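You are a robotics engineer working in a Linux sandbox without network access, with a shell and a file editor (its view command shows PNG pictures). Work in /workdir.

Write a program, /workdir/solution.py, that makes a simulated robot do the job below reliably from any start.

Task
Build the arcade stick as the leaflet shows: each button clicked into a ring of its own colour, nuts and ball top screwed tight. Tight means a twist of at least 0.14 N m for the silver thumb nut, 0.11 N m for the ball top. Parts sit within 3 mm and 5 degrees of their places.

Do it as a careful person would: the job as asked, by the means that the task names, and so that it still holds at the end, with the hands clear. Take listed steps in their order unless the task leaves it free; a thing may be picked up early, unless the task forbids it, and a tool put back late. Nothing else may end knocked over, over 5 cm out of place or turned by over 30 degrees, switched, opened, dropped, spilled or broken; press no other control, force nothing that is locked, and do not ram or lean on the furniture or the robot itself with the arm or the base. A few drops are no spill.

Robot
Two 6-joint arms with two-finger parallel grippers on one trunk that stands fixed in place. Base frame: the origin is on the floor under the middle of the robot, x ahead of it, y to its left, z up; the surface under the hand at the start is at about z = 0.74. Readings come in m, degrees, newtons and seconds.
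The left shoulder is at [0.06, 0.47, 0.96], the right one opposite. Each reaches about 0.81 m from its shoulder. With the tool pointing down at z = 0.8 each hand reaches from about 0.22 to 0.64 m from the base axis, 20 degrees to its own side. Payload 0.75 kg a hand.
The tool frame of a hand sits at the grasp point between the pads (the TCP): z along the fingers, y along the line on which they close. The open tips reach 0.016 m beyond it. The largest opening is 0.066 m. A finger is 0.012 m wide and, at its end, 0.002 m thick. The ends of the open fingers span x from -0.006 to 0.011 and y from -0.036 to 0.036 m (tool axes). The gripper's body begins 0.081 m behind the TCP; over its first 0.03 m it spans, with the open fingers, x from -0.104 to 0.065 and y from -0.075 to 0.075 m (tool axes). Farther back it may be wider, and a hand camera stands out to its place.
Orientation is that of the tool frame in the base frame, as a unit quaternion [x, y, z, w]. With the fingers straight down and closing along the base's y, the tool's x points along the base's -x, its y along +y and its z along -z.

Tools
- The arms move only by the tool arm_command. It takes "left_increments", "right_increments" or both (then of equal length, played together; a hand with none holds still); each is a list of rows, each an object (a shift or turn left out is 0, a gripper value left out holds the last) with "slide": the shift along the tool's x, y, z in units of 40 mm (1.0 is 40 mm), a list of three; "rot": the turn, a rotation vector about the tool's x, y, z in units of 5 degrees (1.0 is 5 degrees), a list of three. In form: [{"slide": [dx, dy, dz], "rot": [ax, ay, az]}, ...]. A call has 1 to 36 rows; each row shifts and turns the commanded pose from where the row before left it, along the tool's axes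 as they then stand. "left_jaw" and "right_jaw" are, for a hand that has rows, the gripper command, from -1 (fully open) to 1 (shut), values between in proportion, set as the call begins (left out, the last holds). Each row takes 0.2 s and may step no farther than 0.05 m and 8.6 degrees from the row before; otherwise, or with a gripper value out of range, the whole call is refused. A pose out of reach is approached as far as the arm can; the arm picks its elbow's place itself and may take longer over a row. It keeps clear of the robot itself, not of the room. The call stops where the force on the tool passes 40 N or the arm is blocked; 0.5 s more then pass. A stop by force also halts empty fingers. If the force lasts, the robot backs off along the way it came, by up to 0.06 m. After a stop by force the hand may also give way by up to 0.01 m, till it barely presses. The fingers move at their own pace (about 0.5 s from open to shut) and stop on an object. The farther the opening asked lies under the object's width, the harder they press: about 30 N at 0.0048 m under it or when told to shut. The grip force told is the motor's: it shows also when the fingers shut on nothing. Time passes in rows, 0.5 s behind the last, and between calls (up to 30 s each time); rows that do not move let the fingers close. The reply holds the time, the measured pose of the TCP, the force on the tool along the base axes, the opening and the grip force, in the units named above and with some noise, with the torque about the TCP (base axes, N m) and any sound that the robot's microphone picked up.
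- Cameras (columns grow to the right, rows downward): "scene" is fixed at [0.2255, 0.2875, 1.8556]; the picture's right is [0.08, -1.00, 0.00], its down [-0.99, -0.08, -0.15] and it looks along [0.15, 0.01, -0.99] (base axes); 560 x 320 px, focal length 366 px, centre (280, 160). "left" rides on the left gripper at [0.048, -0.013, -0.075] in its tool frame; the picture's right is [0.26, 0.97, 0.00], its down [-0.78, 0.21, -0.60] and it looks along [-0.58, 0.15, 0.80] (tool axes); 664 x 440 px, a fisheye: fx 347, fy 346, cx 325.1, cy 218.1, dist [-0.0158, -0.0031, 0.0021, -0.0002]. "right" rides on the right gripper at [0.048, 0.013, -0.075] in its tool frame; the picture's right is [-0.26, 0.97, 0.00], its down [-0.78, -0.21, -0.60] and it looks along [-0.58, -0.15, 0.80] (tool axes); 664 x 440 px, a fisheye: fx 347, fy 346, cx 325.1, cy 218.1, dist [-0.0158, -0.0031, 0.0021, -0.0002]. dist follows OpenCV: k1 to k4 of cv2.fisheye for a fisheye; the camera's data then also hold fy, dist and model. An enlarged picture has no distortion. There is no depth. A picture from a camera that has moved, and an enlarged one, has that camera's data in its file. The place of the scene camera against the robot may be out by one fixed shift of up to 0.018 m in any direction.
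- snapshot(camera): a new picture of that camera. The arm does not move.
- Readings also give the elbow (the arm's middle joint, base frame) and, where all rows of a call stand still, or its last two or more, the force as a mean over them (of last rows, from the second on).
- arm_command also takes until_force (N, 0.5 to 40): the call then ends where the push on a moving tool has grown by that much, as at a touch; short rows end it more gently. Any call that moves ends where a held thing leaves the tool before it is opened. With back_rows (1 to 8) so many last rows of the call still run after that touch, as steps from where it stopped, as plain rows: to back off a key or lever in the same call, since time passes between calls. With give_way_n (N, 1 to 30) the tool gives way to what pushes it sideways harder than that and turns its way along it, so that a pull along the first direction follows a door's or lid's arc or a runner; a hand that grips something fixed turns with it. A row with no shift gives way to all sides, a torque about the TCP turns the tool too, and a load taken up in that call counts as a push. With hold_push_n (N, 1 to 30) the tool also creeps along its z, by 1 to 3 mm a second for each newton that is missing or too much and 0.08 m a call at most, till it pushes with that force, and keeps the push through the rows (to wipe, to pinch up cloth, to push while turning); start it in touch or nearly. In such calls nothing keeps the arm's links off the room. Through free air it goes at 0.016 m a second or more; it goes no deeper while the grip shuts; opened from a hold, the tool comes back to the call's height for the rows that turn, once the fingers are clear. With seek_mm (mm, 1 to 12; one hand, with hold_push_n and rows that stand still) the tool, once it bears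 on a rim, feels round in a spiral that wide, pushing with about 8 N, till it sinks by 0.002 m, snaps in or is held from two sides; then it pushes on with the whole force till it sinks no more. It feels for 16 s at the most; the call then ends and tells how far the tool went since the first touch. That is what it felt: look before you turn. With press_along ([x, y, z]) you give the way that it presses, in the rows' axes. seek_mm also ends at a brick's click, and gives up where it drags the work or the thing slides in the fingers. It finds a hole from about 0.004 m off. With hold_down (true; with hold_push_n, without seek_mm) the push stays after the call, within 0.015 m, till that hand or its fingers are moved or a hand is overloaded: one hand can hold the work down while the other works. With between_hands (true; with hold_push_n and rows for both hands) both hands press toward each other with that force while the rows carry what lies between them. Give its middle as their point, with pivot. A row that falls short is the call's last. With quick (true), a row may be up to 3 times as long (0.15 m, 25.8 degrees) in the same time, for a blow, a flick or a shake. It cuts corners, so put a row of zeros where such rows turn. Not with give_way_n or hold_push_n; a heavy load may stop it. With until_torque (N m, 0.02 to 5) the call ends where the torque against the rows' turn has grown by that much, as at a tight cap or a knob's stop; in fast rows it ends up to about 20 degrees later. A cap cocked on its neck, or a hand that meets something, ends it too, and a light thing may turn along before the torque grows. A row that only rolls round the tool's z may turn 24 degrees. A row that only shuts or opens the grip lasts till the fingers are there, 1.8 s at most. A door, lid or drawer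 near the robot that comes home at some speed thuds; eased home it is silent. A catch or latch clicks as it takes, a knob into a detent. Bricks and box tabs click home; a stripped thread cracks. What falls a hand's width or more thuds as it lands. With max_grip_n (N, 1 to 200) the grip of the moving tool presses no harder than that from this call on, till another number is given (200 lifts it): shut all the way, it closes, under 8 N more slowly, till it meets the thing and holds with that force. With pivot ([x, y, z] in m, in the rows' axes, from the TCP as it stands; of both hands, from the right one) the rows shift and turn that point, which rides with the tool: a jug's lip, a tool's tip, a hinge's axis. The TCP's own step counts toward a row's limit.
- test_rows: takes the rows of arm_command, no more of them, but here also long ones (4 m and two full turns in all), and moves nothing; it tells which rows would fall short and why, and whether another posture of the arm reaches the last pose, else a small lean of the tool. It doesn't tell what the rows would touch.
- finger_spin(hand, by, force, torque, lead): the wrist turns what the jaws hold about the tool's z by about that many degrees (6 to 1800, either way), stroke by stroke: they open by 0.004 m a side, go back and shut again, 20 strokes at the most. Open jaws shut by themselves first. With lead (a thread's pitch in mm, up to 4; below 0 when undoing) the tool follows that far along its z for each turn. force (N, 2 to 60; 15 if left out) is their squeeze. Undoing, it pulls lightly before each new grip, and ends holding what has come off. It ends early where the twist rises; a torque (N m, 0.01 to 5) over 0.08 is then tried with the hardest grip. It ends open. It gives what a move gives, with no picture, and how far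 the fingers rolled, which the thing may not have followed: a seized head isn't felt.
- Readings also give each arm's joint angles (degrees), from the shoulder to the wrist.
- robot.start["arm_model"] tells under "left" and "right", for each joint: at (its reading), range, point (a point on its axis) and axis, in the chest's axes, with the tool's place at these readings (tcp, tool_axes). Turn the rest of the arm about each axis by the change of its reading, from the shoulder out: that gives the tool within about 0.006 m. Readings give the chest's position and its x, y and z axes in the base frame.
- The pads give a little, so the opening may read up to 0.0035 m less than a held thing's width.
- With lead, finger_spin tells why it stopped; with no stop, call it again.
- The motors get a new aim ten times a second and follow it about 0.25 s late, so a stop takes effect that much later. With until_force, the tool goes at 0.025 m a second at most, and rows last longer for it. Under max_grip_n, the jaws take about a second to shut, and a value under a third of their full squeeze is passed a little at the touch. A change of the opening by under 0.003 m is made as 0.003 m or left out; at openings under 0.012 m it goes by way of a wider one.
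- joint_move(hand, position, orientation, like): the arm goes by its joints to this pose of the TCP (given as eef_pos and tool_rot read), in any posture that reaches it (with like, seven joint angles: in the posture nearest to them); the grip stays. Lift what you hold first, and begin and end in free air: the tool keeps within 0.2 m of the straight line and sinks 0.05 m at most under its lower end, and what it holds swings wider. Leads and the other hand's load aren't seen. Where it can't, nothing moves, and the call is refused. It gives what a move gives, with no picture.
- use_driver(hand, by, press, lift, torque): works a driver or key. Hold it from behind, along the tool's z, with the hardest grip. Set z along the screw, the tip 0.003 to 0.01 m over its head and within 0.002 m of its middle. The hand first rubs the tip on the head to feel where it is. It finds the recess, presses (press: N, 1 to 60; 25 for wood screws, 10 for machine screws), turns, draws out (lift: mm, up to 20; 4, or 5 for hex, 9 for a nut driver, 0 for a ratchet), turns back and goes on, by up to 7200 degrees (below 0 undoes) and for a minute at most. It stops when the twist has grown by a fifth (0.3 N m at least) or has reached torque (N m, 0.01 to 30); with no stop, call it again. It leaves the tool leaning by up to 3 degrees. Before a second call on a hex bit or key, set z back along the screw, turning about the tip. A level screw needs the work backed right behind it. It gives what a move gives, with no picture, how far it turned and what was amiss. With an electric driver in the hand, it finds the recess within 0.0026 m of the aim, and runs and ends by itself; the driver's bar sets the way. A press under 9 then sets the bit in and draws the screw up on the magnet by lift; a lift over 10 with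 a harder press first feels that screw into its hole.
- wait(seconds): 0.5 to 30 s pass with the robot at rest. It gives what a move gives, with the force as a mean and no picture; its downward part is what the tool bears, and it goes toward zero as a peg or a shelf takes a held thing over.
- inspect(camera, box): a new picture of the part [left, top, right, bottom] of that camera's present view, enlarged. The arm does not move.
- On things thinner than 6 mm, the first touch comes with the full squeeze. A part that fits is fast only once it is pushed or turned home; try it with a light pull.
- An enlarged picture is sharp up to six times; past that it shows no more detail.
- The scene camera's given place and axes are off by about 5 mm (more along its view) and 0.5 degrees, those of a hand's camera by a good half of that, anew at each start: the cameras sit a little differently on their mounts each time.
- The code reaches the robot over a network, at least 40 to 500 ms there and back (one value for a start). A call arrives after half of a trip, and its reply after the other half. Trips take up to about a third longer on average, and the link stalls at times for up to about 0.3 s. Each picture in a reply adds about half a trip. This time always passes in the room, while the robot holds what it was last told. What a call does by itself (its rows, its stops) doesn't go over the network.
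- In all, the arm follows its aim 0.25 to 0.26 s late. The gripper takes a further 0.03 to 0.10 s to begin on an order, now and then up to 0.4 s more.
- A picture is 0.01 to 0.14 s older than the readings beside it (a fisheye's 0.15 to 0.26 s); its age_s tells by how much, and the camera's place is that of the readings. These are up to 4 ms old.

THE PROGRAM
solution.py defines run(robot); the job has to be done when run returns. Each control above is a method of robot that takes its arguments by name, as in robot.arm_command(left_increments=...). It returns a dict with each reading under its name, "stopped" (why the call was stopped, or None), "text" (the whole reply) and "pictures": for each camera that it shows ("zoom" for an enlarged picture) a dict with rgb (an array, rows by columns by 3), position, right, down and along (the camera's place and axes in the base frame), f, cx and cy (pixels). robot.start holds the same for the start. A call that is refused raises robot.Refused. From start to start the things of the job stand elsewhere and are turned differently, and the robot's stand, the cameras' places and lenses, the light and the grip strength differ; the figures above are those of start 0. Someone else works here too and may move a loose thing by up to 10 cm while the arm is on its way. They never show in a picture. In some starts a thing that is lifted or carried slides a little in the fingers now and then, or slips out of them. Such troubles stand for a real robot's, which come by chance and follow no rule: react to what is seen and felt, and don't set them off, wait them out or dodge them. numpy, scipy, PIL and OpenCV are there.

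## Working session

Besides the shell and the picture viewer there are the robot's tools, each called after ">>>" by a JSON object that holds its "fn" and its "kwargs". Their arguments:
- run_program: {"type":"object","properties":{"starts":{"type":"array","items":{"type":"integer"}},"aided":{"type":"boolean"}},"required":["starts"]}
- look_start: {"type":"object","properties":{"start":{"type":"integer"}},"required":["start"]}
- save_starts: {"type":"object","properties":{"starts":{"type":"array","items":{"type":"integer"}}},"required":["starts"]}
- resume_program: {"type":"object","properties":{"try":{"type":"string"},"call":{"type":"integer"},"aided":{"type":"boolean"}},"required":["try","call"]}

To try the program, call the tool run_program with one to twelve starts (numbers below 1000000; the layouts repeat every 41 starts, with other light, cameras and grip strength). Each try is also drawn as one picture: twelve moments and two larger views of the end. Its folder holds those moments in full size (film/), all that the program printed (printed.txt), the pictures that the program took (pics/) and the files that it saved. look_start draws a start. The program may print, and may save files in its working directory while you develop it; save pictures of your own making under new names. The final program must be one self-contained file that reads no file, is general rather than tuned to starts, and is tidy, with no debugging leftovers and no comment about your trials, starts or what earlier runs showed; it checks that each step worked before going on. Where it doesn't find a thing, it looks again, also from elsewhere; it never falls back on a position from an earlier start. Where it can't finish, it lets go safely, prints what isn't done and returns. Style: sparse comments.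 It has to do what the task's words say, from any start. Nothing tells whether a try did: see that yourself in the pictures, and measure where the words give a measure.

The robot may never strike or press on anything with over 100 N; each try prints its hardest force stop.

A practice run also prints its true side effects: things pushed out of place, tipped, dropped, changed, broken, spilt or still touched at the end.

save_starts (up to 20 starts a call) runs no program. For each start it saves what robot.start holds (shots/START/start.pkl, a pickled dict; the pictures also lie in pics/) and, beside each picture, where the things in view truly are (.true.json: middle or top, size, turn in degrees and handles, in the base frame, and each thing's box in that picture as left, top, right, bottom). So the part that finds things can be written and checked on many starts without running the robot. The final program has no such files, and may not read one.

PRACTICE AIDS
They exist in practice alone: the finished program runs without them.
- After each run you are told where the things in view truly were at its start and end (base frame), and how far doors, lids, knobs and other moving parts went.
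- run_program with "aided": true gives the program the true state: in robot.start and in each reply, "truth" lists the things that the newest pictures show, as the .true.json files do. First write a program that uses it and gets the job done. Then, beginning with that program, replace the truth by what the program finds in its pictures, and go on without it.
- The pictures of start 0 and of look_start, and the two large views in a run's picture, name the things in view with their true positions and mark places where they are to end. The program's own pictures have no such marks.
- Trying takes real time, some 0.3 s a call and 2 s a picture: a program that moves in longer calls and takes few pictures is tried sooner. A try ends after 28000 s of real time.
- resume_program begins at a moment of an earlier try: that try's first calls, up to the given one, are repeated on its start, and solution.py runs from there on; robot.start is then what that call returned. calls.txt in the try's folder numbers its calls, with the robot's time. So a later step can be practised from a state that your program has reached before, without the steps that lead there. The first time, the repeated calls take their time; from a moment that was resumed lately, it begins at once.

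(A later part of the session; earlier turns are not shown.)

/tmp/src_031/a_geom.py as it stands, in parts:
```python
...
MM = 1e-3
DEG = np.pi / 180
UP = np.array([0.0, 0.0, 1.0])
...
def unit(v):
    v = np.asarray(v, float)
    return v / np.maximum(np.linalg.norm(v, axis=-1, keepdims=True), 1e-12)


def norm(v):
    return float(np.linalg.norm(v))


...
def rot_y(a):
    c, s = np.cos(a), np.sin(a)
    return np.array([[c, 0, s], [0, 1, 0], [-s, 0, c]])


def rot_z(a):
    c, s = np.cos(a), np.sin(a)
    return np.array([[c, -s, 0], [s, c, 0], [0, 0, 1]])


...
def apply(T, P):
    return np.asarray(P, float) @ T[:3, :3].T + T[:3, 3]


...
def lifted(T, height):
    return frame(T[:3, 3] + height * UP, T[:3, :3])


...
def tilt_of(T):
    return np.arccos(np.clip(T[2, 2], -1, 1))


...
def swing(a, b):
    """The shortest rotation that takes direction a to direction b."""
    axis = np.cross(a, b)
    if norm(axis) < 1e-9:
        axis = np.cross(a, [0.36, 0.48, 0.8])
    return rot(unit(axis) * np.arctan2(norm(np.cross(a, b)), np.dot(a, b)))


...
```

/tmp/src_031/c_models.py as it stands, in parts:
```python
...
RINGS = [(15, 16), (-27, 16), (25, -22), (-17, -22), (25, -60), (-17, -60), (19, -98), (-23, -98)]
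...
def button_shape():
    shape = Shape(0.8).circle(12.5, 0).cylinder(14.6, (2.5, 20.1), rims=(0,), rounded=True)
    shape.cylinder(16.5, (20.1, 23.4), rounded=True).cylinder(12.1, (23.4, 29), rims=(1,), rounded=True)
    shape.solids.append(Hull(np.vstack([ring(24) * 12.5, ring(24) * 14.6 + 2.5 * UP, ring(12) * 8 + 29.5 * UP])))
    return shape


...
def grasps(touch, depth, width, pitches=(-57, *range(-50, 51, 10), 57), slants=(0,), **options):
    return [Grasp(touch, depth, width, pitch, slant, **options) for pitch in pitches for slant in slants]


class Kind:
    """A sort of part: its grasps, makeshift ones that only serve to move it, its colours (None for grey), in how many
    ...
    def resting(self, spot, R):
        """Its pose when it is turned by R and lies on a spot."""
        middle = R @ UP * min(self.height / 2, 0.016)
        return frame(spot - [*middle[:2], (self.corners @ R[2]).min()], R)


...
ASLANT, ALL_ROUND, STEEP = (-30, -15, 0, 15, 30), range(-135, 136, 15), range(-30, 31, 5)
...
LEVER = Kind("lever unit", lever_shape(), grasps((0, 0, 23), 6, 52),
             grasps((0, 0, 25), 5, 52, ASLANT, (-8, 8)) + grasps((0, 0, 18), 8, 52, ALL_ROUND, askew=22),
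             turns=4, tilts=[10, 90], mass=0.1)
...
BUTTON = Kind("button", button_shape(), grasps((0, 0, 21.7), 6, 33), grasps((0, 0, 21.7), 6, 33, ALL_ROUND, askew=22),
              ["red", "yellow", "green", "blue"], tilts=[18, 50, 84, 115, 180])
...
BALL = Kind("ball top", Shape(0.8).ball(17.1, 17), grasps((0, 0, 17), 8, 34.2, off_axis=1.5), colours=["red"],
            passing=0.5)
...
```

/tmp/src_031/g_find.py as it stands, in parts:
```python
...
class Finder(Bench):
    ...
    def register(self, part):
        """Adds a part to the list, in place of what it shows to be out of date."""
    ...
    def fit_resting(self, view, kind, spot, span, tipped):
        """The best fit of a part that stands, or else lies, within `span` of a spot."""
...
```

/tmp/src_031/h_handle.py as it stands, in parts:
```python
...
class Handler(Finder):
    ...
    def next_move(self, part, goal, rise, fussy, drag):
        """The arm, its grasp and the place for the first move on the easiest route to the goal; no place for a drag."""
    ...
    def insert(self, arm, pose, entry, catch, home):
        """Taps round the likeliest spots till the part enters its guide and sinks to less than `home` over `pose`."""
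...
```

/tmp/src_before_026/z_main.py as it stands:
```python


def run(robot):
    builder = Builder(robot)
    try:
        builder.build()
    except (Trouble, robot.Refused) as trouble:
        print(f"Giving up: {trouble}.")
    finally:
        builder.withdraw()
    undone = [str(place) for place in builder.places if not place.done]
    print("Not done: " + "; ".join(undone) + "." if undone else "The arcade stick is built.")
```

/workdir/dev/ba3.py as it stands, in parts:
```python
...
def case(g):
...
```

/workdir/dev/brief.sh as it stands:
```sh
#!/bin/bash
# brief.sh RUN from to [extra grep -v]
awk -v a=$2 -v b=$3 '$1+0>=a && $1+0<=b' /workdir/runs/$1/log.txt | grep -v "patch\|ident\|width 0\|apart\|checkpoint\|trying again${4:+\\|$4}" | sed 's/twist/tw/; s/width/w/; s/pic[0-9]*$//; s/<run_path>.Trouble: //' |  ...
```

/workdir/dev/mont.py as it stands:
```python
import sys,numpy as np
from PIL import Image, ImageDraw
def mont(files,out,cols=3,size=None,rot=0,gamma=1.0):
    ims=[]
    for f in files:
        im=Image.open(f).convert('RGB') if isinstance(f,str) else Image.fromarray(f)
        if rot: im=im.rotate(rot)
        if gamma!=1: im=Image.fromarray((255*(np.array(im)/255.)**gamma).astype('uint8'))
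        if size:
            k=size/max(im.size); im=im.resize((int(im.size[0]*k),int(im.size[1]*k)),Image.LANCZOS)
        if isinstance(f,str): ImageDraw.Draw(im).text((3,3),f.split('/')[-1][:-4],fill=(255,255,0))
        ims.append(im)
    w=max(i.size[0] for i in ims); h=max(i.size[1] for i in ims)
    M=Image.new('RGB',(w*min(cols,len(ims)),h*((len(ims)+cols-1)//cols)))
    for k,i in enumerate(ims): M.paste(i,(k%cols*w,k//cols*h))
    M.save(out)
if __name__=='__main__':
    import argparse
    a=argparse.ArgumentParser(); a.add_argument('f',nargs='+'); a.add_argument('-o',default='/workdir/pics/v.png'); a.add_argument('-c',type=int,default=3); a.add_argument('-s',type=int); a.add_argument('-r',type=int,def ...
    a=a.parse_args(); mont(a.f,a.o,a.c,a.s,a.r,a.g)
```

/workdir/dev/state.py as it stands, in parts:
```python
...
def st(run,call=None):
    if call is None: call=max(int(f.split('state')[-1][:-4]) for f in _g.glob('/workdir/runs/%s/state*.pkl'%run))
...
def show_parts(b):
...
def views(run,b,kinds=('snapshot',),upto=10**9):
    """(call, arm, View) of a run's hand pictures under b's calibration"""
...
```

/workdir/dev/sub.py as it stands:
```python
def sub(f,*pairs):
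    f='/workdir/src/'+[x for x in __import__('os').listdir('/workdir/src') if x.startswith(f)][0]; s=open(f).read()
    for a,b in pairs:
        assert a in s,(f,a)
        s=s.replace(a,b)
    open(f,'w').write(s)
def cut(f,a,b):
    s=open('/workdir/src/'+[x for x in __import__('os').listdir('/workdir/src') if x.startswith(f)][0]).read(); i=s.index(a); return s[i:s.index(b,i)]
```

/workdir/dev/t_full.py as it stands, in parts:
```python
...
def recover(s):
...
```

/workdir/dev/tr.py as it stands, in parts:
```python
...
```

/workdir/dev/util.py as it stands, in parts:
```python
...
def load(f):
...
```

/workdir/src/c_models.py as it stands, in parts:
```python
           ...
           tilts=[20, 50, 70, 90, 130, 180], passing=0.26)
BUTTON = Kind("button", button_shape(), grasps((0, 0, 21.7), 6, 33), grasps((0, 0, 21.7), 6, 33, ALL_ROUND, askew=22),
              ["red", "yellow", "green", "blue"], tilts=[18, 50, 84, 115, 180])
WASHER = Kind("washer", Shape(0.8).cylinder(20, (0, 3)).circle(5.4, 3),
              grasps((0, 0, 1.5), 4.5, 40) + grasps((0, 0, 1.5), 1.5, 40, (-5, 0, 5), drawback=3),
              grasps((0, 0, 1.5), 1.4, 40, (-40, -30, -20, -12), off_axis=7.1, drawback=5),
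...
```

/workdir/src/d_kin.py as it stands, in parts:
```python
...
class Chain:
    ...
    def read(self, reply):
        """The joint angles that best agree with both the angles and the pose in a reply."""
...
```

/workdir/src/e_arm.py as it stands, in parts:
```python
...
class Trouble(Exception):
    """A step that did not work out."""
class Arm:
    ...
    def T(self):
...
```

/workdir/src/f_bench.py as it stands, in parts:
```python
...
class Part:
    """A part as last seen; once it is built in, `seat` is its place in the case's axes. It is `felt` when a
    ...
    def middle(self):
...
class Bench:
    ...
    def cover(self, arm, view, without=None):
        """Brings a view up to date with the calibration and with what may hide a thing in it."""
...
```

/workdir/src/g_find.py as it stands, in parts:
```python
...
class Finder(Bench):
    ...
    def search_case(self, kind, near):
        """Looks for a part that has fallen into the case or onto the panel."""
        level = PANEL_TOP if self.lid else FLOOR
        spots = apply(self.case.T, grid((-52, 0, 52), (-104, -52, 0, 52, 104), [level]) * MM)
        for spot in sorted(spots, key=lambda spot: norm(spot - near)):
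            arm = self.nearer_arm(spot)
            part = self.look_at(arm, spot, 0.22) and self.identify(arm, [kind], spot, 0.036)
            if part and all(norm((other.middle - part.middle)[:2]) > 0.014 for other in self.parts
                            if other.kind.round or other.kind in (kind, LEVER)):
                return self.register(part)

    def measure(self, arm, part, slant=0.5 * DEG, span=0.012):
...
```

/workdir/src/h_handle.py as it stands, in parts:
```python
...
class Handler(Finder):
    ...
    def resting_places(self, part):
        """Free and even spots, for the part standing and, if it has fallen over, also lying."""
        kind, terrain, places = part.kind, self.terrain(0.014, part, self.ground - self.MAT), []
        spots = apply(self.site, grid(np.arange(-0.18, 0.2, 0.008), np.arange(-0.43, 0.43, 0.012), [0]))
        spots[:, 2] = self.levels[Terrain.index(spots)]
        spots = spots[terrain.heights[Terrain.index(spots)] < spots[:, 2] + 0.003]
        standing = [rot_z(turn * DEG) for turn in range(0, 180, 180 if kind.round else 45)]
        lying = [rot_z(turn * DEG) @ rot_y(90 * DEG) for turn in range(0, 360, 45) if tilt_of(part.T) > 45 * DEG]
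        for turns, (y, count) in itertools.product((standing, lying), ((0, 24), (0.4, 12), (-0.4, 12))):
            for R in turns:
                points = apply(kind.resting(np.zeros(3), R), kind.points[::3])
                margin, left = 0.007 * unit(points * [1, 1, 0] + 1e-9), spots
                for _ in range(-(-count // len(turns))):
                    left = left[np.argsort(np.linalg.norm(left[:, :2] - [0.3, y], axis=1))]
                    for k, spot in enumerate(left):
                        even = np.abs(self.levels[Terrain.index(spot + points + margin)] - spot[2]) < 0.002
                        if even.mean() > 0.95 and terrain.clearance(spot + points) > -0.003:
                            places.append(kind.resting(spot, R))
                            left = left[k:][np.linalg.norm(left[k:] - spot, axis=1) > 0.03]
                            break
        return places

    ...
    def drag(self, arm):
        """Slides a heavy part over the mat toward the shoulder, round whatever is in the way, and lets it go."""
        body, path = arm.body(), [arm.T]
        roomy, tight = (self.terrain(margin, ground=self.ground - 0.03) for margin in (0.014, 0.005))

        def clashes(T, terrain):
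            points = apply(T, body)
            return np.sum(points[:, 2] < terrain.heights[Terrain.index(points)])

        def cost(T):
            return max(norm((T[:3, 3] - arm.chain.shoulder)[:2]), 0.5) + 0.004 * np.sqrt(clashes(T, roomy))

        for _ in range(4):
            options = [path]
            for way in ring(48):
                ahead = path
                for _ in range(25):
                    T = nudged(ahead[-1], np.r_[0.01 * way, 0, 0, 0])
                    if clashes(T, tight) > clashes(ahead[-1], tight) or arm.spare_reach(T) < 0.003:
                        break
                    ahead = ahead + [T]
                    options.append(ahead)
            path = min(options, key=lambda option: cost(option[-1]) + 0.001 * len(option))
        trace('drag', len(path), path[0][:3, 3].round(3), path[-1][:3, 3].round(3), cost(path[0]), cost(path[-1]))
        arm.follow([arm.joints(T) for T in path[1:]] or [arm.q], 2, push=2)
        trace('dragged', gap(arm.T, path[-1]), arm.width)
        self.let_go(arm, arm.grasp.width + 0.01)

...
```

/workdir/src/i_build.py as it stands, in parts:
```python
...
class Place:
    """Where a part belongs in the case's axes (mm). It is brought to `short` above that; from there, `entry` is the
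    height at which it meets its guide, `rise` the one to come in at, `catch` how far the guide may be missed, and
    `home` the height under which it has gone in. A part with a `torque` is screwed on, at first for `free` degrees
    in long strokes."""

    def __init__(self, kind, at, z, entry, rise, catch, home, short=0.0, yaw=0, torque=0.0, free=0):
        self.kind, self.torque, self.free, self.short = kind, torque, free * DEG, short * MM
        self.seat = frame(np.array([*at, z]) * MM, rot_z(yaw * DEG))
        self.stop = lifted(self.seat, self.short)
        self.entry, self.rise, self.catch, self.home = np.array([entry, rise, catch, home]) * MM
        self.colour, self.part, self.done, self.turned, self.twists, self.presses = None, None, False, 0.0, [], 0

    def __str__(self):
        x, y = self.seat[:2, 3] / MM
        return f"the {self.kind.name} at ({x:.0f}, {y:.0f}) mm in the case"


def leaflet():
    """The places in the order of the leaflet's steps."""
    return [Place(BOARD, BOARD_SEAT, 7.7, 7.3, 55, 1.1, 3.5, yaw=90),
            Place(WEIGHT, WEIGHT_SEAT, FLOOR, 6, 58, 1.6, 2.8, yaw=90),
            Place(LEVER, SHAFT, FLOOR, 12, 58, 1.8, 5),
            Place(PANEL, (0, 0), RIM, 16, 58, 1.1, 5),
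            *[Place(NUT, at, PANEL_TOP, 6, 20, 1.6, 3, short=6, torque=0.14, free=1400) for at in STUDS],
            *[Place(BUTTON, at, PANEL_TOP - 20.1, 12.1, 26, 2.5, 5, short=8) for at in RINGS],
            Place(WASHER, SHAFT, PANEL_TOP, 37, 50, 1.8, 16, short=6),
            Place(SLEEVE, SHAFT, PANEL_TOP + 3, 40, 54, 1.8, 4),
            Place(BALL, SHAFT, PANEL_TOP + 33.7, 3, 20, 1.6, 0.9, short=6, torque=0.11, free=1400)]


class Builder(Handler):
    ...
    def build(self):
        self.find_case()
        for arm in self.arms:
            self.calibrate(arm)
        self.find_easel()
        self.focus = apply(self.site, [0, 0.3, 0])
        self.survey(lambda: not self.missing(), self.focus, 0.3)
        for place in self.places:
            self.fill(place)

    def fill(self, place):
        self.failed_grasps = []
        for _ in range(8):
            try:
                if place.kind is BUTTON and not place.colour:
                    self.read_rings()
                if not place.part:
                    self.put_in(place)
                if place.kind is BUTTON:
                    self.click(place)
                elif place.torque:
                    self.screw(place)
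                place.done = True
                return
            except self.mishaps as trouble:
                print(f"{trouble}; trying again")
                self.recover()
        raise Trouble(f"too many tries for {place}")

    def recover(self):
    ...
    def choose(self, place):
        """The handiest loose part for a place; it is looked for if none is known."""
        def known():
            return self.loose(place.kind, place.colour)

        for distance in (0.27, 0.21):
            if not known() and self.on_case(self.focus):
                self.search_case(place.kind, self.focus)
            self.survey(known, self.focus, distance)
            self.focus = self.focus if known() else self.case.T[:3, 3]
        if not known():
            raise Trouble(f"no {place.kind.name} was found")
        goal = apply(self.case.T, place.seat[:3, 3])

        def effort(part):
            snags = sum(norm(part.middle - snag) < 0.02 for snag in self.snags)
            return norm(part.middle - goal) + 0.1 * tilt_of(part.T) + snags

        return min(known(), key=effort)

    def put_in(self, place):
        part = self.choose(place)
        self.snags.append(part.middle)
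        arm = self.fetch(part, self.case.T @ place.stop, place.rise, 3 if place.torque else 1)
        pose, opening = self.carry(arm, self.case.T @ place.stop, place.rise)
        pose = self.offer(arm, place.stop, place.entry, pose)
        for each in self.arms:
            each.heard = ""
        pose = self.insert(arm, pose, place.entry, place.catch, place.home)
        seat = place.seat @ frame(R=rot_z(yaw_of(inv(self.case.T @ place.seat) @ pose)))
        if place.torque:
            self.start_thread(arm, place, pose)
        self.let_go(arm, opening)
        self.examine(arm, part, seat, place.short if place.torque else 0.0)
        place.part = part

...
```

View /tmp/v.png

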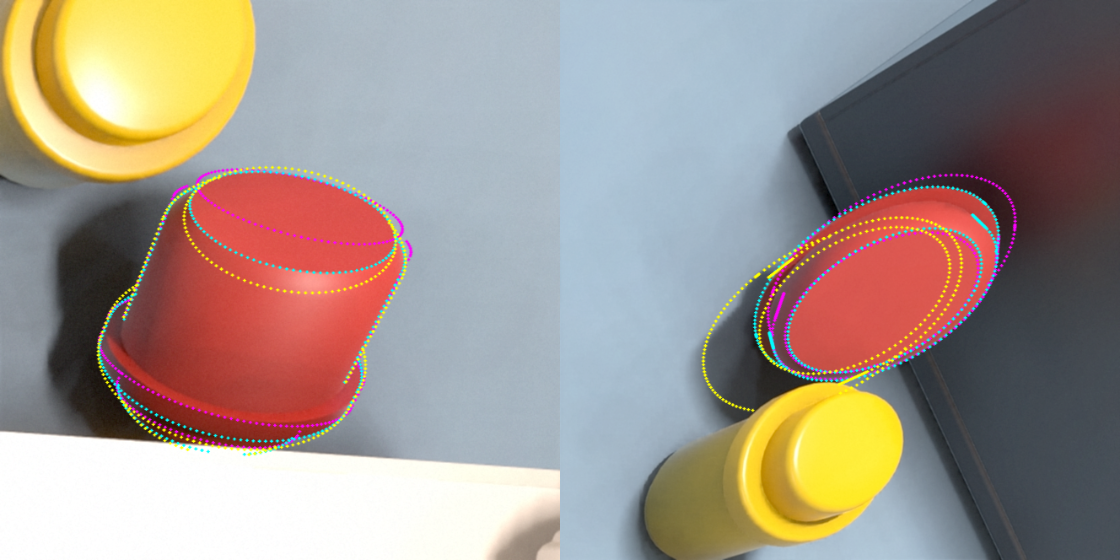

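```bash
cd /workdir; python3 - <<'E'
exec(open('/workdir/dev/sub.py').read())
sub('c_', ("tilts=[18, 50, 84, 115, 180])","tilts=[18, 50, 84, 110, 128, 150, 180])"))
sub('g_', ('''            if part and all(norm((other.middle - part.middle)[:2]) > 0.014 for other in self.parts
                            if other.kind.round or other.kind in (kind, LEVER)):
                return self.register(part)
''','''            if not part:
                continue
            lookalikes = [other.middle for other in self.parts if other.kind.round or other.kind in (kind, LEVER)]
            if self.lid and tilt_of(part.T) < 11 * DEG and kind in (BUTTON, BALL):
                lookalikes += [apply(self.case.T, np.r_[at, 0] * MM) for at in RINGS]
            if all(norm((other - part.middle)[:2]) > 0.014 for other in lookalikes):
                return self.register(part)
'''))
E
cat > /tmp/h.py <<'E'
exec(open('/workdir/dev/state.py').read())
import time
run='031_start21'; b=st(run,951); show_parts(b)
for c,a,v in views(run,b,kinds=('inspect',),upto=998):
    if c==997: b.cover(a,v); t=time.time(); f=b.fit_resting(v,BUTTON,np.array([0.391,0.026,0.747]),0.014,True); print(time.time()-t,f.score)
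p=Part(BUTTON,f.T,'red'); b.parts.append(p); place=[q for q in b.places if q.kind is BUTTON][1]; goal=b.case.T@place.stop
b.review=lambda p:None
for k in range(5):
    t=time.time(); arm,g,pl=b.next_move(p,goal,place.rise,1,False); print('tilt',round(tilt_of(p.T)/DEG),'->',round(tilt_of(pl)/DEG),'%.0fs'%(time.time()-t))
    if pl is goal: break
    p.T=pl
E
python3 /tmp/h.py | cut -c1-400
```

```text
case [0.436 0.18  0.749]
button green [0.29  0.14  0.758] t0; washer  [ 0.565 -0.018  0.759] t0; button yellow [ 0.419 -0.002  0.76 ] t1; sleeve orange [ 0.522 -0.237  0.763] t0; button yellow [ 0.404 -0.214  0.759] t0; button blue [ 0.411 -0.139  0.759] t0; button green [ 0.341 -0.206  0.759] t0; button blue [ 0.34  -0.075  0.759] t0; ball top red [ 0.531 -0.166  0.767] t0
1.5673937797546387 0.6670252110190356Traceback (most recent call last):
  File "/tmp/h.py", line 9, in <module>
    t=time.time(); arm,g,pl=b.next_move(p,goal,place.rise,1,False); print('tilt',round(tilt_of(p.T)/DEG),'->',round(tilt_of(pl)/DEG),'%.0fs'%(time.time()-t))
                            ~~~~~~~~~~~^^^^^^^^^^^^^^^^^^^^^^^^^^^
  File "/workdir/src/h_handle.py", line 112, in next_move
    raise Trouble(f"the {kind.name} cannot be brought to its place")
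Trouble: the button cannot be brought to its place
```

```bash
cd /workdir; cat > /tmp/h.py <<'E'
exec(open('/workdir/dev/state.py').read())
import time
run='031_start21'
def trial(label,drop,shift,tilt=None,head=None):
    b=st(run,951); b.review=lambda p:None
    if drop: b.parts=[p for p in b.parts if norm(p.middle[:2]-[0.419,-0.002])>0.01]
    R=swing(UP,unit(np.array([-0.08,0.78,-0.62]))) if tilt is None else rot_z(head*DEG)@rot_y(tilt*DEG)
    T=BUTTON.resting(np.array([0.395,0.028,0.747])+shift,R)
    T[:2,3]+=(np.array([0.395,0.03,0])+shift-apply(T,BUTTON.height/2*UP))[:2]
    p=Part(BUTTON,T,'red'); b.parts.append(p); place=[q for q in b.places if q.kind is BUTTON][1]; goal=b.case.T@place.stop
    print('--',label)
    for k in range(5):
        t=time.time()
        try: arm,g,pl=b.next_move(p,goal,place.rise,1,False)
        except Trouble as e: print(e); break
        print('      tilt',round(tilt_of(p.T)/DEG),'->',round(tilt_of(pl)/DEG),'%.0fs'%(time.time()-t))
        if pl is goal: break
        p.T=pl
trial('no yellow',True,np.zeros(3))
trial('no yellow, 2 cm off',True,np.array([0,-0.02,0]))
trial('open',True,np.array([0,-0.05,0]),128,0)
trial('open',True,np.array([0,-0.05,0]),128,200)
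E
python3 /tmp/h.py | cut -c1-150
```

```text
-- no yellow
the button cannot be brought to its place
-- no yellow, 2 cm off
   0    0s route button right [  -0. -135.   -0.] [ 0.396 -0.002  0.774] [ 0.323 -0.164  0.763] relay 105 18.13
      tilt 128 -> 90 6s
   0    0s route button left [ 0. 57.  0.] [ 0.323 -0.164  0.763] [0.409 0.195 0.79 ] 9.147
      tilt 90 -> 0 6s
-- open
   0    0s route button right [  -0. -105.   -0.] [ 0.383 -0.02   0.774] [ 0.313 -0.168  0.763] relay 105 16.2
      tilt 128 -> 90 6s
   0    0s route button left [ 0. 50.  0.] [ 0.313 -0.168  0.763] [0.409 0.195 0.79 ] 7.785
      tilt 90 -> 0 6s
-- open
   0    0s route button right [ -0. -90.  -0.] [ 0.406 -0.016  0.774] [ 0.313 -0.168  0.763] relay 105 16.48
      tilt 128 -> 90 7s
   0    0s route button left [ 0. 50.  0.] [ 0.313 -0.168  0.763] [0.409 0.195 0.79 ] 7.785
      tilt 90 -> 0 7s
```

```bash
cd /workdir; cat src/z_main.py; python3 - <<'E'
exec(open('/workdir/dev/sub.py').read())
sub('c_', ('''BUTTON = Kind("button", button_shape(), grasps((0, 0, 21.7), 6, 33), grasps((0, 0, 21.7), 6, 33, ALL_ROUND, askew=22),
''','''BUTTON = Kind("button", button_shape(), grasps((0, 0, 21.7), 6, 33),
              grasps((0, 0, 21.7), 6, 33, ALL_ROUND, askew=22)
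              + grasps((0, 0, 21.7), 3.5, 33, (-165, -150, 150, 165, 180), drawback=2),
'''))
sub('h_', ('''        lying = [rot_z(turn * DEG) @ rot_y(90 * DEG) for turn in range(0, 360, 45) if tilt_of(part.T) > 45 * DEG]
        for turns, (y, count) in itertools.product((standing, lying), ((0, 24), (0.4, 12), (-0.4, 12))):
''','''        tilts = [tilt for tilt, least in ((90 * DEG, 45), (tilt_of(part.T), 105)) if tilt_of(part.T) > least * DEG]
        lying = [[rot_z(turn * DEG) @ rot_y(tilt) for turn in range(0, 360, 45)] for tilt in tilts]
        for turns, (y, count) in itertools.product([standing] + lying, ((0, 24), (0.4, 12), (-0.4, 12))):
'''),('"""Free and even spots, for the part standing and, if it has fallen over, also lying."""','"""Free and even spots, for the part standing and, if it has fallen over, also lying or as it is."""'))
sub('i_', ('''        for place in self.places:
            self.fill(place)

    def fill(self, place):
        self.failed_grasps = []
        for _ in range(8):
''','''        for kind, step in itertools.groupby(self.places, key=lambda place: place.kind):
            step = list(step)
            for place in step + step:
                if not place.done:
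                    self.fill(place)
            if not all(place.done for place in step):
                raise Trouble(f"too many tries with a {kind.name}")

    def fill(self, place):
        """Tries a few times to build a part in."""
        self.failed_grasps = []
        for _ in range(5):
'''),('''                self.recover()
        raise Trouble(f"too many tries for {place}")
''','''                self.recover()
'''))
E
cat >> /tmp/h.py <<'E'
trial('as it was',False,np.zeros(3))
trial('upside down',True,np.array([0,-0.05,0]),180,0)
E
python3 /tmp/h.py | cut -c1-150; cat dev/t_full.py
```

```text
def run(robot):
    builder = Builder(robot)
    try:
        builder.build()
    except builder.mishaps as trouble:
        print(f"Giving up: {trouble}.")
    finally:
        builder.withdraw()
    undone = [str(place) for place in builder.places if not place.done]
    print("Not done: " + "; ".join(undone) + "." if undone else "The arcade stick is built.")
-- no yellow
   0    0s route button right [  -0. -150.   -0.] [0.396 0.018 0.774] [ 0.345 -0.165  0.774] relay 161 27.12
      tilt 128 -> 128 9s
   0    0s route button right [  -0. -105.   -0.] [ 0.345 -0.165  0.774] [ 0.313 -0.168  0.763] relay 161 15.48
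      tilt 128 -> 90 9s
   0    0s route button left [ 0. 50.  0.] [ 0.313 -0.168  0.763] [0.409 0.195 0.79 ] 7.785
      tilt 90 -> 0 7s
-- no yellow, 2 cm off
   0    0s route button right [  -0. -135.   -0.] [ 0.396 -0.002  0.774] [ 0.323 -0.164  0.763] relay 161 18.13
      tilt 128 -> 90 9s
   0    0s route button left [ 0. 57.  0.] [ 0.323 -0.164  0.763] [0.409 0.195 0.79 ] 9.147
      tilt 90 -> 0 7s
-- open
   0    0s route button right [  -0. -105.   -0.] [ 0.383 -0.02   0.774] [ 0.313 -0.168  0.763] relay 161 16.2
      tilt 128 -> 90 9s
   0    0s route button left [ 0. 50.  0.] [ 0.313 -0.168  0.763] [0.409 0.195 0.79 ] 7.785
      tilt 90 -> 0 6s
-- open
   0    0s route button right [ -0. -90.  -0.] [ 0.406 -0.016  0.774] [ 0.313 -0.168  0.763] relay 161 16.48
      tilt 128 -> 90 9s
   0    0s route button left [ 0. 50.  0.] [ 0.313 -0.168  0.763] [0.409 0.195 0.79 ] 7.785
      tilt 90 -> 0 7s
-- as it was
   0    0s route button right [  -0. -150.   -0.] [0.396 0.018 0.774] [ 0.345 -0.165  0.774] relay 161 27.12
      tilt 128 -> 128 8s
   0    0s route button right [  -0. -105.   -0.] [ 0.345 -0.165  0.774] [ 0.313 -0.168  0.763] relay 161 15.48
      tilt 128 -> 90 9s
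   0    0s route button left [ 0. 50.  0.] [ 0.313 -0.168  0.763] [0.409 0.195 0.79 ] 7.785
      tilt 90 -> 0 6s
-- upside down
   0    0s route button right [  0. 135.   0.] [ 0.395 -0.02   0.776] [ 0.473 -0.222  0.763] relay 161 22.4
      tilt 180 -> 90 9s
   0    0s route button right [ 0. 45.  0.] [ 0.473 -0.222  0.763] [ 0.312 -0.034  0.747] relay 105 10.3
      tilt 90 -> 0 6s
   0    0s route button left [0. 0. 0.] [ 0.312 -0.034  0.747] [0.409 0.195 0.79 ] 4.973e-06
      tilt 0 -> 0 0s
_fill=Builder.fill
def fill(s,place):
    checkpoint(s); trace('=====',place); _fill(s,place)
Builder.fill=fill
_recover=Builder.recover
def recover(s):
    if 'Trouble' not in traceback.format_exc().strip().split('\n')[-1]: print(traceback.format_exc())
    trace('TROUBLE',traceback.format_exc().strip().split('\n')[-1]); LOG.troubles.append(traceback.format_exc().strip().split(': ')[-1]); _recover(s)
Builder.recover=recover
def finish(b,go):
    LOG.troubles=[]
    try: go()
    except Trouble as e: trace('GIVE UP',e)
    finally:
        checkpoint(b); b.withdraw(); LOG.snapshot(camera='scene'); LOG.say('done %d/19'%sum(p.done for p in b.places),LOG.troubles[:6])
def test(robot):
    b=Builder(robot); finish(b,b.build)
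```

```bash
cd /workdir; python3 - <<'E'
exec(open('/workdir/dev/sub.py').read())
sub('i_', ("for place in step + step:","for place in 3 * step:"),("        for _ in range(5):\n            try:","        for _ in range(4):\n            try:"),
('''                if not place.part:
                    self.put_in(place)
''','''                if not place.part:
                    part = self.choose(place)
                    if not part:
                        print(f"no {place.kind.name} was found")
                        return
                    self.put_in(place, part)
'''),('''        if not known():
            raise Trouble(f"no {place.kind.name} was found")
        goal''','''        goal'''),("return min(known(), key=effort)","return min(known(), key=effort, default=None)"),
('''    def put_in(self, place):
        part = self.choose(place)
''','''    def put_in(self, place, part):
'''),('"""The handiest loose part for a place; it is looked for if none is known."""','"""The handiest loose part for a place, which is looked for if none is known; None if there is none."""'))
E
for r in runs/028_* runs/031_*; do echo "$r: $(awk '/===== the washer/{on=1} /===== the sleeve/{on=0} on && /tap |sink|grip washer|TROUBLE/' $r/log.txt | sed -E 's/.*grip washer.*//; s/.*tap.*\] \[(.*)\]/T(\1)/; s/.*sink \[ *([-0-9.]+) +([-0-9.]+) +([-0-9.]+).*\] (.*)/\3:\4/; s/.*TROUBLE.*Trouble: (.*)/!\1/' | tr '\n' ' ' | sed -E 's/ +/ /g; s/(\.[0-9])[0-9]+/\1/g')"; done | cut -c6-260
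```

```text
028_start10:  T(-0.6 0.0 ) 41.1:-1.2 35.3:-1.3 32.6:-2.1 28.8:-1.6 25.5:5.3 16.5:-0.7 11.:-1.3 4.5:-0.6 -1.:-0.7 -1.4:7.2 
028_start13:  !the left arm was stopped: stopped in row 2 (left hand): the force on the tool passed its limit at 45 N (the readings are from after the stop); the commanded pose is now the measured one !something is in the fingers' way at the washer T(-0.0
028_start14:  !a pose is out of reach !the washer is not where it was !no washer was found !no washer was found !no washer was found !no washer was found !no washer was found !no washer was found 
028_start15:  T(-0.9 -0.2) 42.3:0 34.5:-0.2 33.:-0.7 28.7:-0.5 22.6:-0.3 16.7:0.4 10.4:0.4 4.8:0.7 0.7:6 0.4:16 
028_start16:  T(-0.1 0.0) 42.2:0 35.3:0.6 33.8:-0.4 29.4:-0.5 24.8:0.7 17.8:-1 11.6:0 5.6:-0.7 -0.1:-0.2 -2.:4.8 -2.4:13.4 
028_start17:  T( 0.2 -0.5) 44.8:0.1 33.4:-1.4 28.8:0.5 25.1:6 16.4:0.2 9.4:0.1 3.6:-1 -0.8:2.3 -1.4:15.2 
028_start19: 
028_start4:  T(-0.1 -0.2) 41.6:-0.5 36.2:1 31.:-1 26.5:0.6 25.6:6.7 23.1:11.1 T(-0.1 0.6) 29.2:-0.3 21.2:3.5 21.1:3.3 20.4:9.7 T(-0.2 -0.2) 26.5:-0.8 20.7:4.5 20.6:8.9 T( 0.9 -1.1) 26.4:-1.9 20.7:5.6 20.5:8.9 T( 0.4 -0.3) 27.5:-1.7 20.7:4.4 20.3:8.9 T(-0.
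028_start5:  T(-0.5 0.3) 44.:-0.7 34.4:-1.9 29.8:0.1 24.1:0.8 17.7:-0.1 11.9:-0.5 6.3:-0.1 0.2:2.4 -0.2:9.2 
028_start6:  T(0.2 0.5) 41.9:0.6 35.:1.8 33.3:2.7 29.6:1.7 24.5:4.6 21.6:9.7 T(-0.4 0.2 ) 26.2:0.7 21.:2.4 20.6:6 20.5:9.3 T( 0.6 -0.2) 25.6:0.5 20.3:8 T(-0.7 -1.0 ) 27.3:-0.3 20.5:6 20.1:12.7 T(0.6 0.9) 26.1:0.1 21.3:4.5 20.:10.2 T( 0.6 -0.5 ) 26.2:-0.4 
028_start7:  T(-0.6 -0.1) 44.3:-0.5 33.8:0.5 28.6:-0.2 22.7:0.5 16.1:0.5 10.4:-0.4 3.9:0.4 -1.:0.1 -2.4:8.5 
028_start9:  T(-0.7 -0.3) 43.1:0.9 35.5:2.1 31.6:1.6 27.2:2 21.1:2.2 15.3:1.1 9.5:2.4 3.6:2.6 -1.9:2.8 -5.:1.2 
031_start14:  T(0.4 0.0) 41.6:0.6 33.3:0.7 20.7:-0.7 20.7:1.4 19.4:1.9 10.1:0.5 7.9:1.8 -0.3:2.8 -0.2:4.2 -0.2:6.2 -0.5:8.1 
031_start20:  !something is in the fingers' way at the washer !something is in the fingers' way at the washer !something is in the fingers' way at the washer !something is in the fingers' way at the washer !something is in the fingers' way at the washer !
031_start21: 
031_start22:  T(-0.2 0.6) 45.1:0 33.8:0.8 26.5:1.1 20.8:0.6 15.2:0.9 9.5:2.4 3.9:0.5 -3.1:0.5 -5.4:1.3 
031_start23:  T(-0.1 0.7) 45.1:-0.3 35.7:-1.2 34.3:-0.1 30.5:-1.6 26.5:0.6 23.7:6.5 21.6:11.3 !the washer does not show in its place !no washer was found !no washer was found !no washer was found !no washer was found !no washer was found !no washer was fo
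031_start24:  T( 1.0 -1.2) 40.9:-1.1 39.2:0.5 26.7:0.6 19.8:0.2 14.2:-0.1 6.4:0.2 2.1:0.7 0.2:2 0.3:1.7 -0.1:6.2 -0.:4.7 -0.4:9.6 
031_start25:  T( 0.2 -0.6) 42.9:-0.6 34.2:1.2 28.5:-0.9 25.2:3.3 18.7:0.7 12.4:1 6.:0.7 1.1:1.1 -3.:1.1 -5.8:1.5 
031_start26:  T(-0.5 0.4) 45.8:-1.1 31.3:0 26.4:6.2 23.4:10.9 
031_start27:  T(-0.1 0.2) 42.7:-1 34.6:-0.8 31.9:-0.7 28.5:0.1 25.3:9.5 T(-0.5 -0.1) 31.:-2.3 23.2:0.1 18.:0.4 12.:0.5 5.4:1.1 0.2:1.4 -3.5:0.8 -5.5:0.4 
031_start28:  T(-0.2 -0.3) 43.4:0.5 34.:-0.4 29.7:2.1 26.1:2.1 18.5:1.6 11.9:1.8 7.7:2.9 0.9:1.7 -2.3:1.9 -5.6:1.7 
031_start29:  T(1.6 0.9 ) 43.2:-1.5 34.3:-0.8 29.4:-0.7 23.2:0.6 17.2:0.5 12.4:0.1 5.7:0.3 0.8:2.9 0.2:8.1 
031_start30:  T(-0.4 -0.1 ) 44.5:0 35.3:1.5 31.9:1.3 25.6:1.8 20.6:1.3 16.1:1.9 9.2:1.8 4.1:2.1 -1.9:2 -5.3:2.2 
```

```bash
cd /workdir; for r in 028_start4 028_start6 028_start13; do echo "$r: $(awk '/===== the washer/{on=1} /===== the sleeve/{on=0} on && /tap |sink|grip washer|TROUBLE|measure/' runs/$r/log.txt | sed -E 's/.*grip washer.*//; s/.*measure washer ([0-9.]+).*/M\1/; s/.*tap.*\] \[(.*)\]/T/; s/.*sink \[ *([-0-9.]+) +([-0-9.]+) +([-0-9.]+).*\] (.*)/\3/; s/.*TROUBLE.*Trouble: (.{30}).*/!\1/' | tr '\n' ' ' | sed -E 's/ +/ /g; s/\.[0-9]* / /g')"; a=$(grep '===== the washer' runs/$r/log.txt | awk '{print $1}'); b=$(grep '===== the sleeve' runs/$r/log.txt | awk '{print $1}'); python3 dev/tr.py $r washer $a $b | sed -E 's/\(\([0-9.]+, [-0-9.]+, /(/g' | cut -c1-900; echo; done;  python3 dev/tr.py 031_start23 washer 1 3000 | tail -c 500
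```

```text
028_start4: M0 M0 T 41 36 31 26 25 23 T 29 21 21 20 T 26 20 20 T 26 20 20 T 27 20 20 T 25 21 20 T 25 17 10 5 -0 -2 -3 -6 M0 
1194 (0.764), 1); 1196 (0.77), 1); 1197 (0.774), 1); 1199 (0.781), 1); 1200 (0.784), 2); 1202 (0.779), 1); 1204 (0.746), 1); 1207 (0.741), 0); 1218 (0.742), 0); 1219 (0.745), 1); 1220 (0.751), 1); 1221 (0.756), 2); 1222 (0.762), 3); 1223 (0.767), 4); 1225 (0.862), 1); 1228 (0.858), 1); 1230 (0.855), 1); 1232 (0.849), 1); 1233 (0.844), 2); 1234 (0.839), 1); 1236 (0.836), 23); 1238 (0.842), 25); 1243 (0.834), 25); 1247 (0.838), 23); 1249 (0.839), 24); 1251 (0.834), 25); 1253 (0.839), 24); 1258 (0.834), 25); 1261 (0.837), 24); 1262 (0.84), 24); 1266 (0.834), 24); 1269 (0.838), 23); 1271 (0.835), 24); 1273 (0.838), 23); 1278 (0.831), 22); 1279 (0.824), 22); 1280 (0.819), 22); 1281 (0.813), 22); 1283 (0.81), 13); 1284 (0.807), 6); 1286 (0.805), 0); 

028_start6: M0 M0 T 41 35 33 29 24 21 T 26 21 20 20 T 25 20 T 27 20 20 T 26 21 20 T 26 20 20 T 24 20 20 T 24 20 19 T 25 20 19 T 24 20 T 25 20 20 T 25 20 20 1421 2156s TROUBLE <run_path>.Trouble: the washer did not go in M0 T 45 33 27 25 T 32 21 15 10 5 -0 -5 M0 
1300 (0.767), 1); 1301 (0.77), 2); 1302 (0.777), 3); 1303 (0.781), 3); 1304 (0.787), 4); 1306 (0.774), 0); 1308 (0.756), 0); 1311 (0.749), 0); 1326 (0.752), 1); 1327 (0.759), 1); 1328 (0.764), 2); 1329 (0.768), 3); 1330 (0.775), 3); 1332 (0.86), 2); 1335 (0.855), 1); 1338 (0.855), 0); 1340 (0.849), 2); 1342 (0.843), 1); 1343 (0.838), 1); 1344 (0.836), 27); 1346 (0.84), 28); 1350 (0.835), 29); 1353 (0.839), 28); 1358 (0.834), 28); 1360 (0.839), 28); 1365 (0.834), 28); 1368 (0.838), 27); 1373 (0.835), 28); 1375 (0.839), 26); 1380 (0.835), 28); 1382 (0.838), 28); 1387 (0.835), 28); 1389 (0.838), 27); 1393 (0.835), 27); 1396 (0.839), 25); 1397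 (0.84), 25); 1399 (0.835), 25); 1401 (0.838), 24); 1406 (0.835), 31); 1407 (0.838), 31); 1412 (0.835), 32); 1414 (0.839), 32); 1417 (0.84), 32); 1419 (0.835), 32); 1421 (0.838), 32); 1423 (0.856), 32); 1424 (0.773), 32); 1426 (0.759), 29); 1427 (0.752)

028_start13: M0 M0 1343 1751s > arm_command {'stopped': 'stopped in row 2 (left hand): the force on the tool passed its limit at 45 N (the readings are from after the stop); the commanded pose is now the measured one'} the left arm was stopped: stopped in row 2 (left hand): the force on the tool passed its limit at 45 N (the readings are from after the stop); the commanded pose is now the measured one; trying again !the left arm was stopped: stop M0 1357 1771s > arm_command {'stopped': 'stopped in row 1 (left hand): the force on the tool passed its limit at 44 N (the readings are from after the stop); the commanded pose is now the measured one'} 1360 1774s > arm_command {'stopped': 'stopped in row 1 (left hand): the force on the tool passed its limit at 49 N (the readings are from after the stop); the commanded pose is now the measured one'} 1363 1777s > arm_command {'stopped': 'stopped in row 4 (left hand): the force on the tool passed its limit at 41 N (the readings are from after the stop); the commanded pose is now the measured one'} !something is in the fingers' w M0 T 41 37 31 27 22 16 10 4 -1 -4 M0 
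1320 (0.765), 1); 1321 (0.77), 1); 1322 (0.777), 1); 1324 (0.784), 2); 1326 (0.773), 1); 1328 (0.746), 1); 1331 (0.741), 0); 1378 (0.747), 1); 1379 (0.75), 2); 1380 (0.756), 3); 1381 (0.761), 4); 1382 (0.766), 4); 1384 (0.862), 1); 1387 (0.855), 1); 1391 (0.85), 1); 1392 (0.844), 2); 1393 (0.841), 1); 1394 (0.835), 1); 1395 (0.83), 1); 1396 (0.824), 1); 1397 (0.817), 1); 1398 (0.812), 1); 1399 (0.808), 1); 1401 (0.805), 0); 

, 2); 1314 ((0.267, 0.032, 0.767), 0); 1316 ((0.267, 0.033, 0.747), 0); 1319 ((0.267, 0.034, 0.741), 0); 1330 ((0.265, 0.031, 0.742), 0); 1331 ((0.264, 0.031, 0.746), 1); 1332 ((0.264, 0.031, 0.75), 2); 1333 ((0.265, 0.03, 0.757), 2); 1334 ((0.265, 0.032, 0.761), 4); 1335 ((0.265, 0.03, 0.768), 4); 1337 ((0.441, 0.152, 0.858), 1); 1342 ((0.441, 0.154, 0.848), 2); 1344 ((0.442, 0.152, 0.843), 0); 1345 ((0.442, 0.152, 0.839), 0); 1346 ((0.443, 0.153, 0.837), 19); 1347 ((0.442, 0.153, 0.835), 29); 
```

```bash
cd /workdir; python3 - <<'E'
exec(open('/workdir/dev/sub.py').read())
sub('i_', ('''`home` the height under which it has gone in. A part with a `torque` is screwed on, at first for `free` degrees
    in long strokes."""

    def __init__(self, kind, at, z, entry, rise, catch, home, short=0.0, yaw=0, torque=0.0, free=0):
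        self.kind, self.torque, self.free, self.short = kind, torque, free * DEG, short * MM
''','''`home` the height under which it has gone in; at a `ledge` the guide gets tighter. A part with a `torque` is
    screwed on, at first for `free` degrees in long strokes."""

    def __init__(self, kind, at, z, entry, rise, catch, home, short=0.0, yaw=0, ledge=0.0, torque=0.0, free=0):
        self.kind, self.torque, self.free, self.short, self.ledge = kind, torque, free * DEG, short * MM, ledge * MM
'''),("37, 50, 1.8, 16, short=6)","37, 50, 1.8, 16, short=6, ledge=27.5)"),
('''        pose = self.insert(arm, pose, place.entry, place.catch, place.home)
''','''        entry, catch = place.entry, place.catch
        if place.ledge:
            pose = lifted(self.insert(arm, lifted(pose, entry), 0.0, catch, -0.003), -entry)
            entry, catch = place.ledge, catch / 2
        pose = self.insert(arm, pose, entry, catch, place.home)
'''))
E
for r in runs/031_*; do grep -h TROUBLE $r/log.txt | sed -E 's/.*Trouble: //; s/stopped in row [0-9]+ \([a-z]+ hand\)//; s/; the commanded.*//' | cut -c1-90 | uniq -c | sed "s#^#${r#runs/031_}#"; done; grep -h "=====\|GIVE" runs/031_start2[2457]/log.txt | awk '{print $1}' | tr '\n' ' '; for r in runs/031_*; do tail -1 $r/printed.txt; done
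```

```text
start20      1 the right arm was stopped on its way: : the held thing left the tool
start20      8 something is in the fingers' way at the washer
start21      1 the nut is not where it was
start21      1 the right arm was stopped on its way: : the held thing left the tool
start21      4 the button is not where it was
start21      2 the fingers missed the button
start21      1 the button is not where it was
start21      1 the fingers missed the button
start22      1 the nut is not where it was
start23      1 the button is not where it was
start23      1 the right arm was stopped on its way: : the held thing left the tool
start23      1 the washer does not show in its place
start23      6 no washer was found
start24      1 the weight is not on its seat
start24      2 the weight slipped out
start24      1 the fingers missed the weight
start25      1 the button is not where it was
start27      1 the sleeve is not where it was
start29      1 the left arm was stopped on its way: : the held thing left the tool
start29      1 the nut is not where it was
88 127 173 210 237 405 556 685 841 911 967 1007 1064 1109 1152 1200 1232 1292 1346 84 120 285 315 348 494 646 796 956 1014 1068 1104 1161 1201 1238 1275 1312 1351 1405 94 151 200 233 267 417 568 701 854 909 964 1033 1072 1110 1156 1197 1230 1297 1348 98 141 189 223 256 404 556 690 832 893 947 979 1036 1073 1114 1148 1186 1253 1331 real 4862 s, sim 2306 s
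real 6158 s, sim 2781 s
real 3471 s, sim 1722 s
real 4219 s, sim 2043 s
real 6429 s, sim 4196 s
real 4104 s, sim 1946 s
real 4337 s, sim 2109 s
real 4494 s, sim 2062 s
real 4382 s, sim 2039 s
real 4318 s, sim 1970 s
real 4150 s, sim 1932 s
real 4136 s, sim 1904 s
```

```bash
cd /workdir; W=140 dev/brief.sh 031_start24 135 275 | head -70; python3 dev/tr.py 031_start24 weight 135 280 | cut -c1-900
```

```text
138  route weight left [0. 0. 0.] [0.557 0.365 0.748] [0.407 0.034 0.753] 6.576
140  measure weight 0.57/234 [ 0.1 -0.1 1.5 -0.1 0. -0.1]
146  grasp [ 0.2 0.5 -0.3 0.1 -0.1 -0.2] opening 0.046 lift 1.1
149  grip weight 0.56/179 [ 0.2 -0.4 -1. -0.5 -0.9 0.1]
151  grip weight 0.56/178 [-0.2 0.6 -1.7 -2.6 1.5 -0.5]
151  track left 0.66/141 [-0.5 1. -0.3 0.1 0. 0.2]
153  grip weight 0.62/179 [-0.4 -0.5 -1.1 -1. 0.7 0.2]
155  grip weight 0.65/181 [ 0.3 -1.4 -1.2 0.1 -0.2 0.3]
156  tap [-0. -0.] [-0.2315 0.3416]
    3 sinks -> [ 0.5 -0.7  4.  -0.1  0.9  0. ] 7.8
161  tap [ 0.3 -0.3] [-0.1631 -0.5148]
    5 sinks -> [ 0.7 -0.2  0.6 -0.1 -0.2  0.1] 12.7
171  track left 0.49/377 [ 0.6 -0.8 0.1 -0. 0. -0. ]
172  measure weight 0.61/234 [ 1. -4.1 -2.3 0.4 -0.2 0. ]
172  TROUBLE the weight is not on its seat
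178  track left 0.77/777 [ 0.2 -0.2 -0. 0.1 -0. 0. ]
178  route weight left [0. 0. 0.] [0.408 0.03 0.751] [0.407 0.034 0.753] 10.63
180  measure weight 0.63/234 [-0.1 2.8 1.8 -0.3 0.1 -0. ]
191  grasp [-0.7 -0.3 -0.1 -0.4 -0.4 -0.2] opening 0.046 lift -0.9
193  > arm_command {'stopped': 'stopped in row 6 (left hand): the held thing left the tool; the commanded pose is now the measured one'}
194  TROUBLE the weight slipped out
200  track left 0.71/856 [ 0. -0.2 -0.3 0.1 0. -0. ]
202  route weight left [0. 0. 0.] [0.409 0.021 0.753] [0.407 0.034 0.753] 8.781
204  measure weight 0.57/234 [ 0.5 0.5 6.1 -0.3 0.1 -0.5]
211  grasp [-0.5 0.1 0.6 -0.6 0.5 0.1] opening 0.046 lift 0.8
213  > arm_command {'stopped': 'stopped in row 6 (left hand): the held thing left the tool; the commanded pose is now the measured one', 'he
214  TROUBLE the weight slipped out
220  track left 0.73/859 [ 0.1 0.3 -0.2 0.1 -0. -0. ]
222  route weight left [0. 0. 0.] [0.407 0.013 0.755] [0.407 0.034 0.753] 9.123
224  measure weight 0.63/234 [ 0. -0.5 0.1 -0.5 -1.2 -0.2]
232  grasp [ 0.9 0.2 -1.7 -0.5 -0.1 0.4] opening 0.046 lift 0.2
237  TROUBLE the fingers missed the weight
243  track left 0.77/811 [ 0. -0.3 0. 0.1 -0. 0. ]
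243  route weight left [0. 0. 0.] [0.407 0.012 0.755] [0.408 0.034 0.753] 13.13
245  measure weight 0.77/234 [ 0.7 -0.9 0.1 0. -0.1 0.6]
253  grasp [-0.7 -0.3 -0.3 -0. 0.4 -0.2] opening 0.046 lift 0.6
256  hoist [53.4 43.9 81.7] 1.584 0.8537
257  hoist [53. 43.8 86. ] 1.443 0.8589
258  hoist [52.5 43.7 98.1] 1.063 0.8702
259  hoist [ 49.9 45.6 107.4] 0.6448 0.8953
260  hoist [ 47.7 50.8 106.2] 0.4068 0.8919
261  hoist [ 45.3 57. 103.9] 0.1185 0.8854
262  hoist [ 42.4 62. 103.5] -0.2062 0.8902
263  grip weight 0.70/180 [-0. 0.7 -0.2 2.4 0.2 -0.5]
265  grip weight 0.62/176 [ 0.1 2.4 0.5 -1.7 -0.2 -0.8]
265  track left 0.67/135 [-0.7 0.9 -0.5 0.1 0. 0.1]
267  grip weight 0.59/180 [ 0.1 0.2 0.7 0.2 -0.7 0. ]
269  grip weight 0.66/182 [ 0.3 -0.7 0.1 0.3 -0.6 0. ]
273  tap [-0. -0.] [ 0.7914 -1.4777]
148 ((0.558, 0.371, 0.779), 0); 150 ((0.407, 0.036, 0.817), 2); 152 ((0.407, 0.038, 0.781), 1); 154 ((0.409, 0.041, 0.771), 1); 156 ((0.408, 0.037, 0.772), 1); 157 ((0.408, 0.037, 0.767), 1); 160 ((0.408, 0.034, 0.77), 4); 162 ((0.407, 0.038, 0.763), 1); 193 ((0.41, 0.026, 0.768), 0); 213 ((0.407, 0.018, 0.766), 4); 255 ((0.42, 0.001, 0.862), 5); 256 ((0.409, 0.014, 0.843), 3); 257 ((0.4, 0.025, 0.846), 4); 258 ((0.372, 0.058, 0.858), 15); 259 ((0.35, 0.087, 0.884), 24); 260 ((0.341, 0.098, 0.881), 26); 261 ((0.332, 0.11, 0.875), 27); 262 ((0.321, 0.123, 0.88), 29); 264 ((0.406, 0.039, 0.822), 1); 266 ((0.409, 0.038, 0.782), 1); 268 ((0.408, 0.039, 0.775), 1); 270 ((0.408, 0.039, 0.772), 1); 274 ((0.408, 0.037, 0.768), 1); 275 ((0.407, 0.039, 0.762), 0); 
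```

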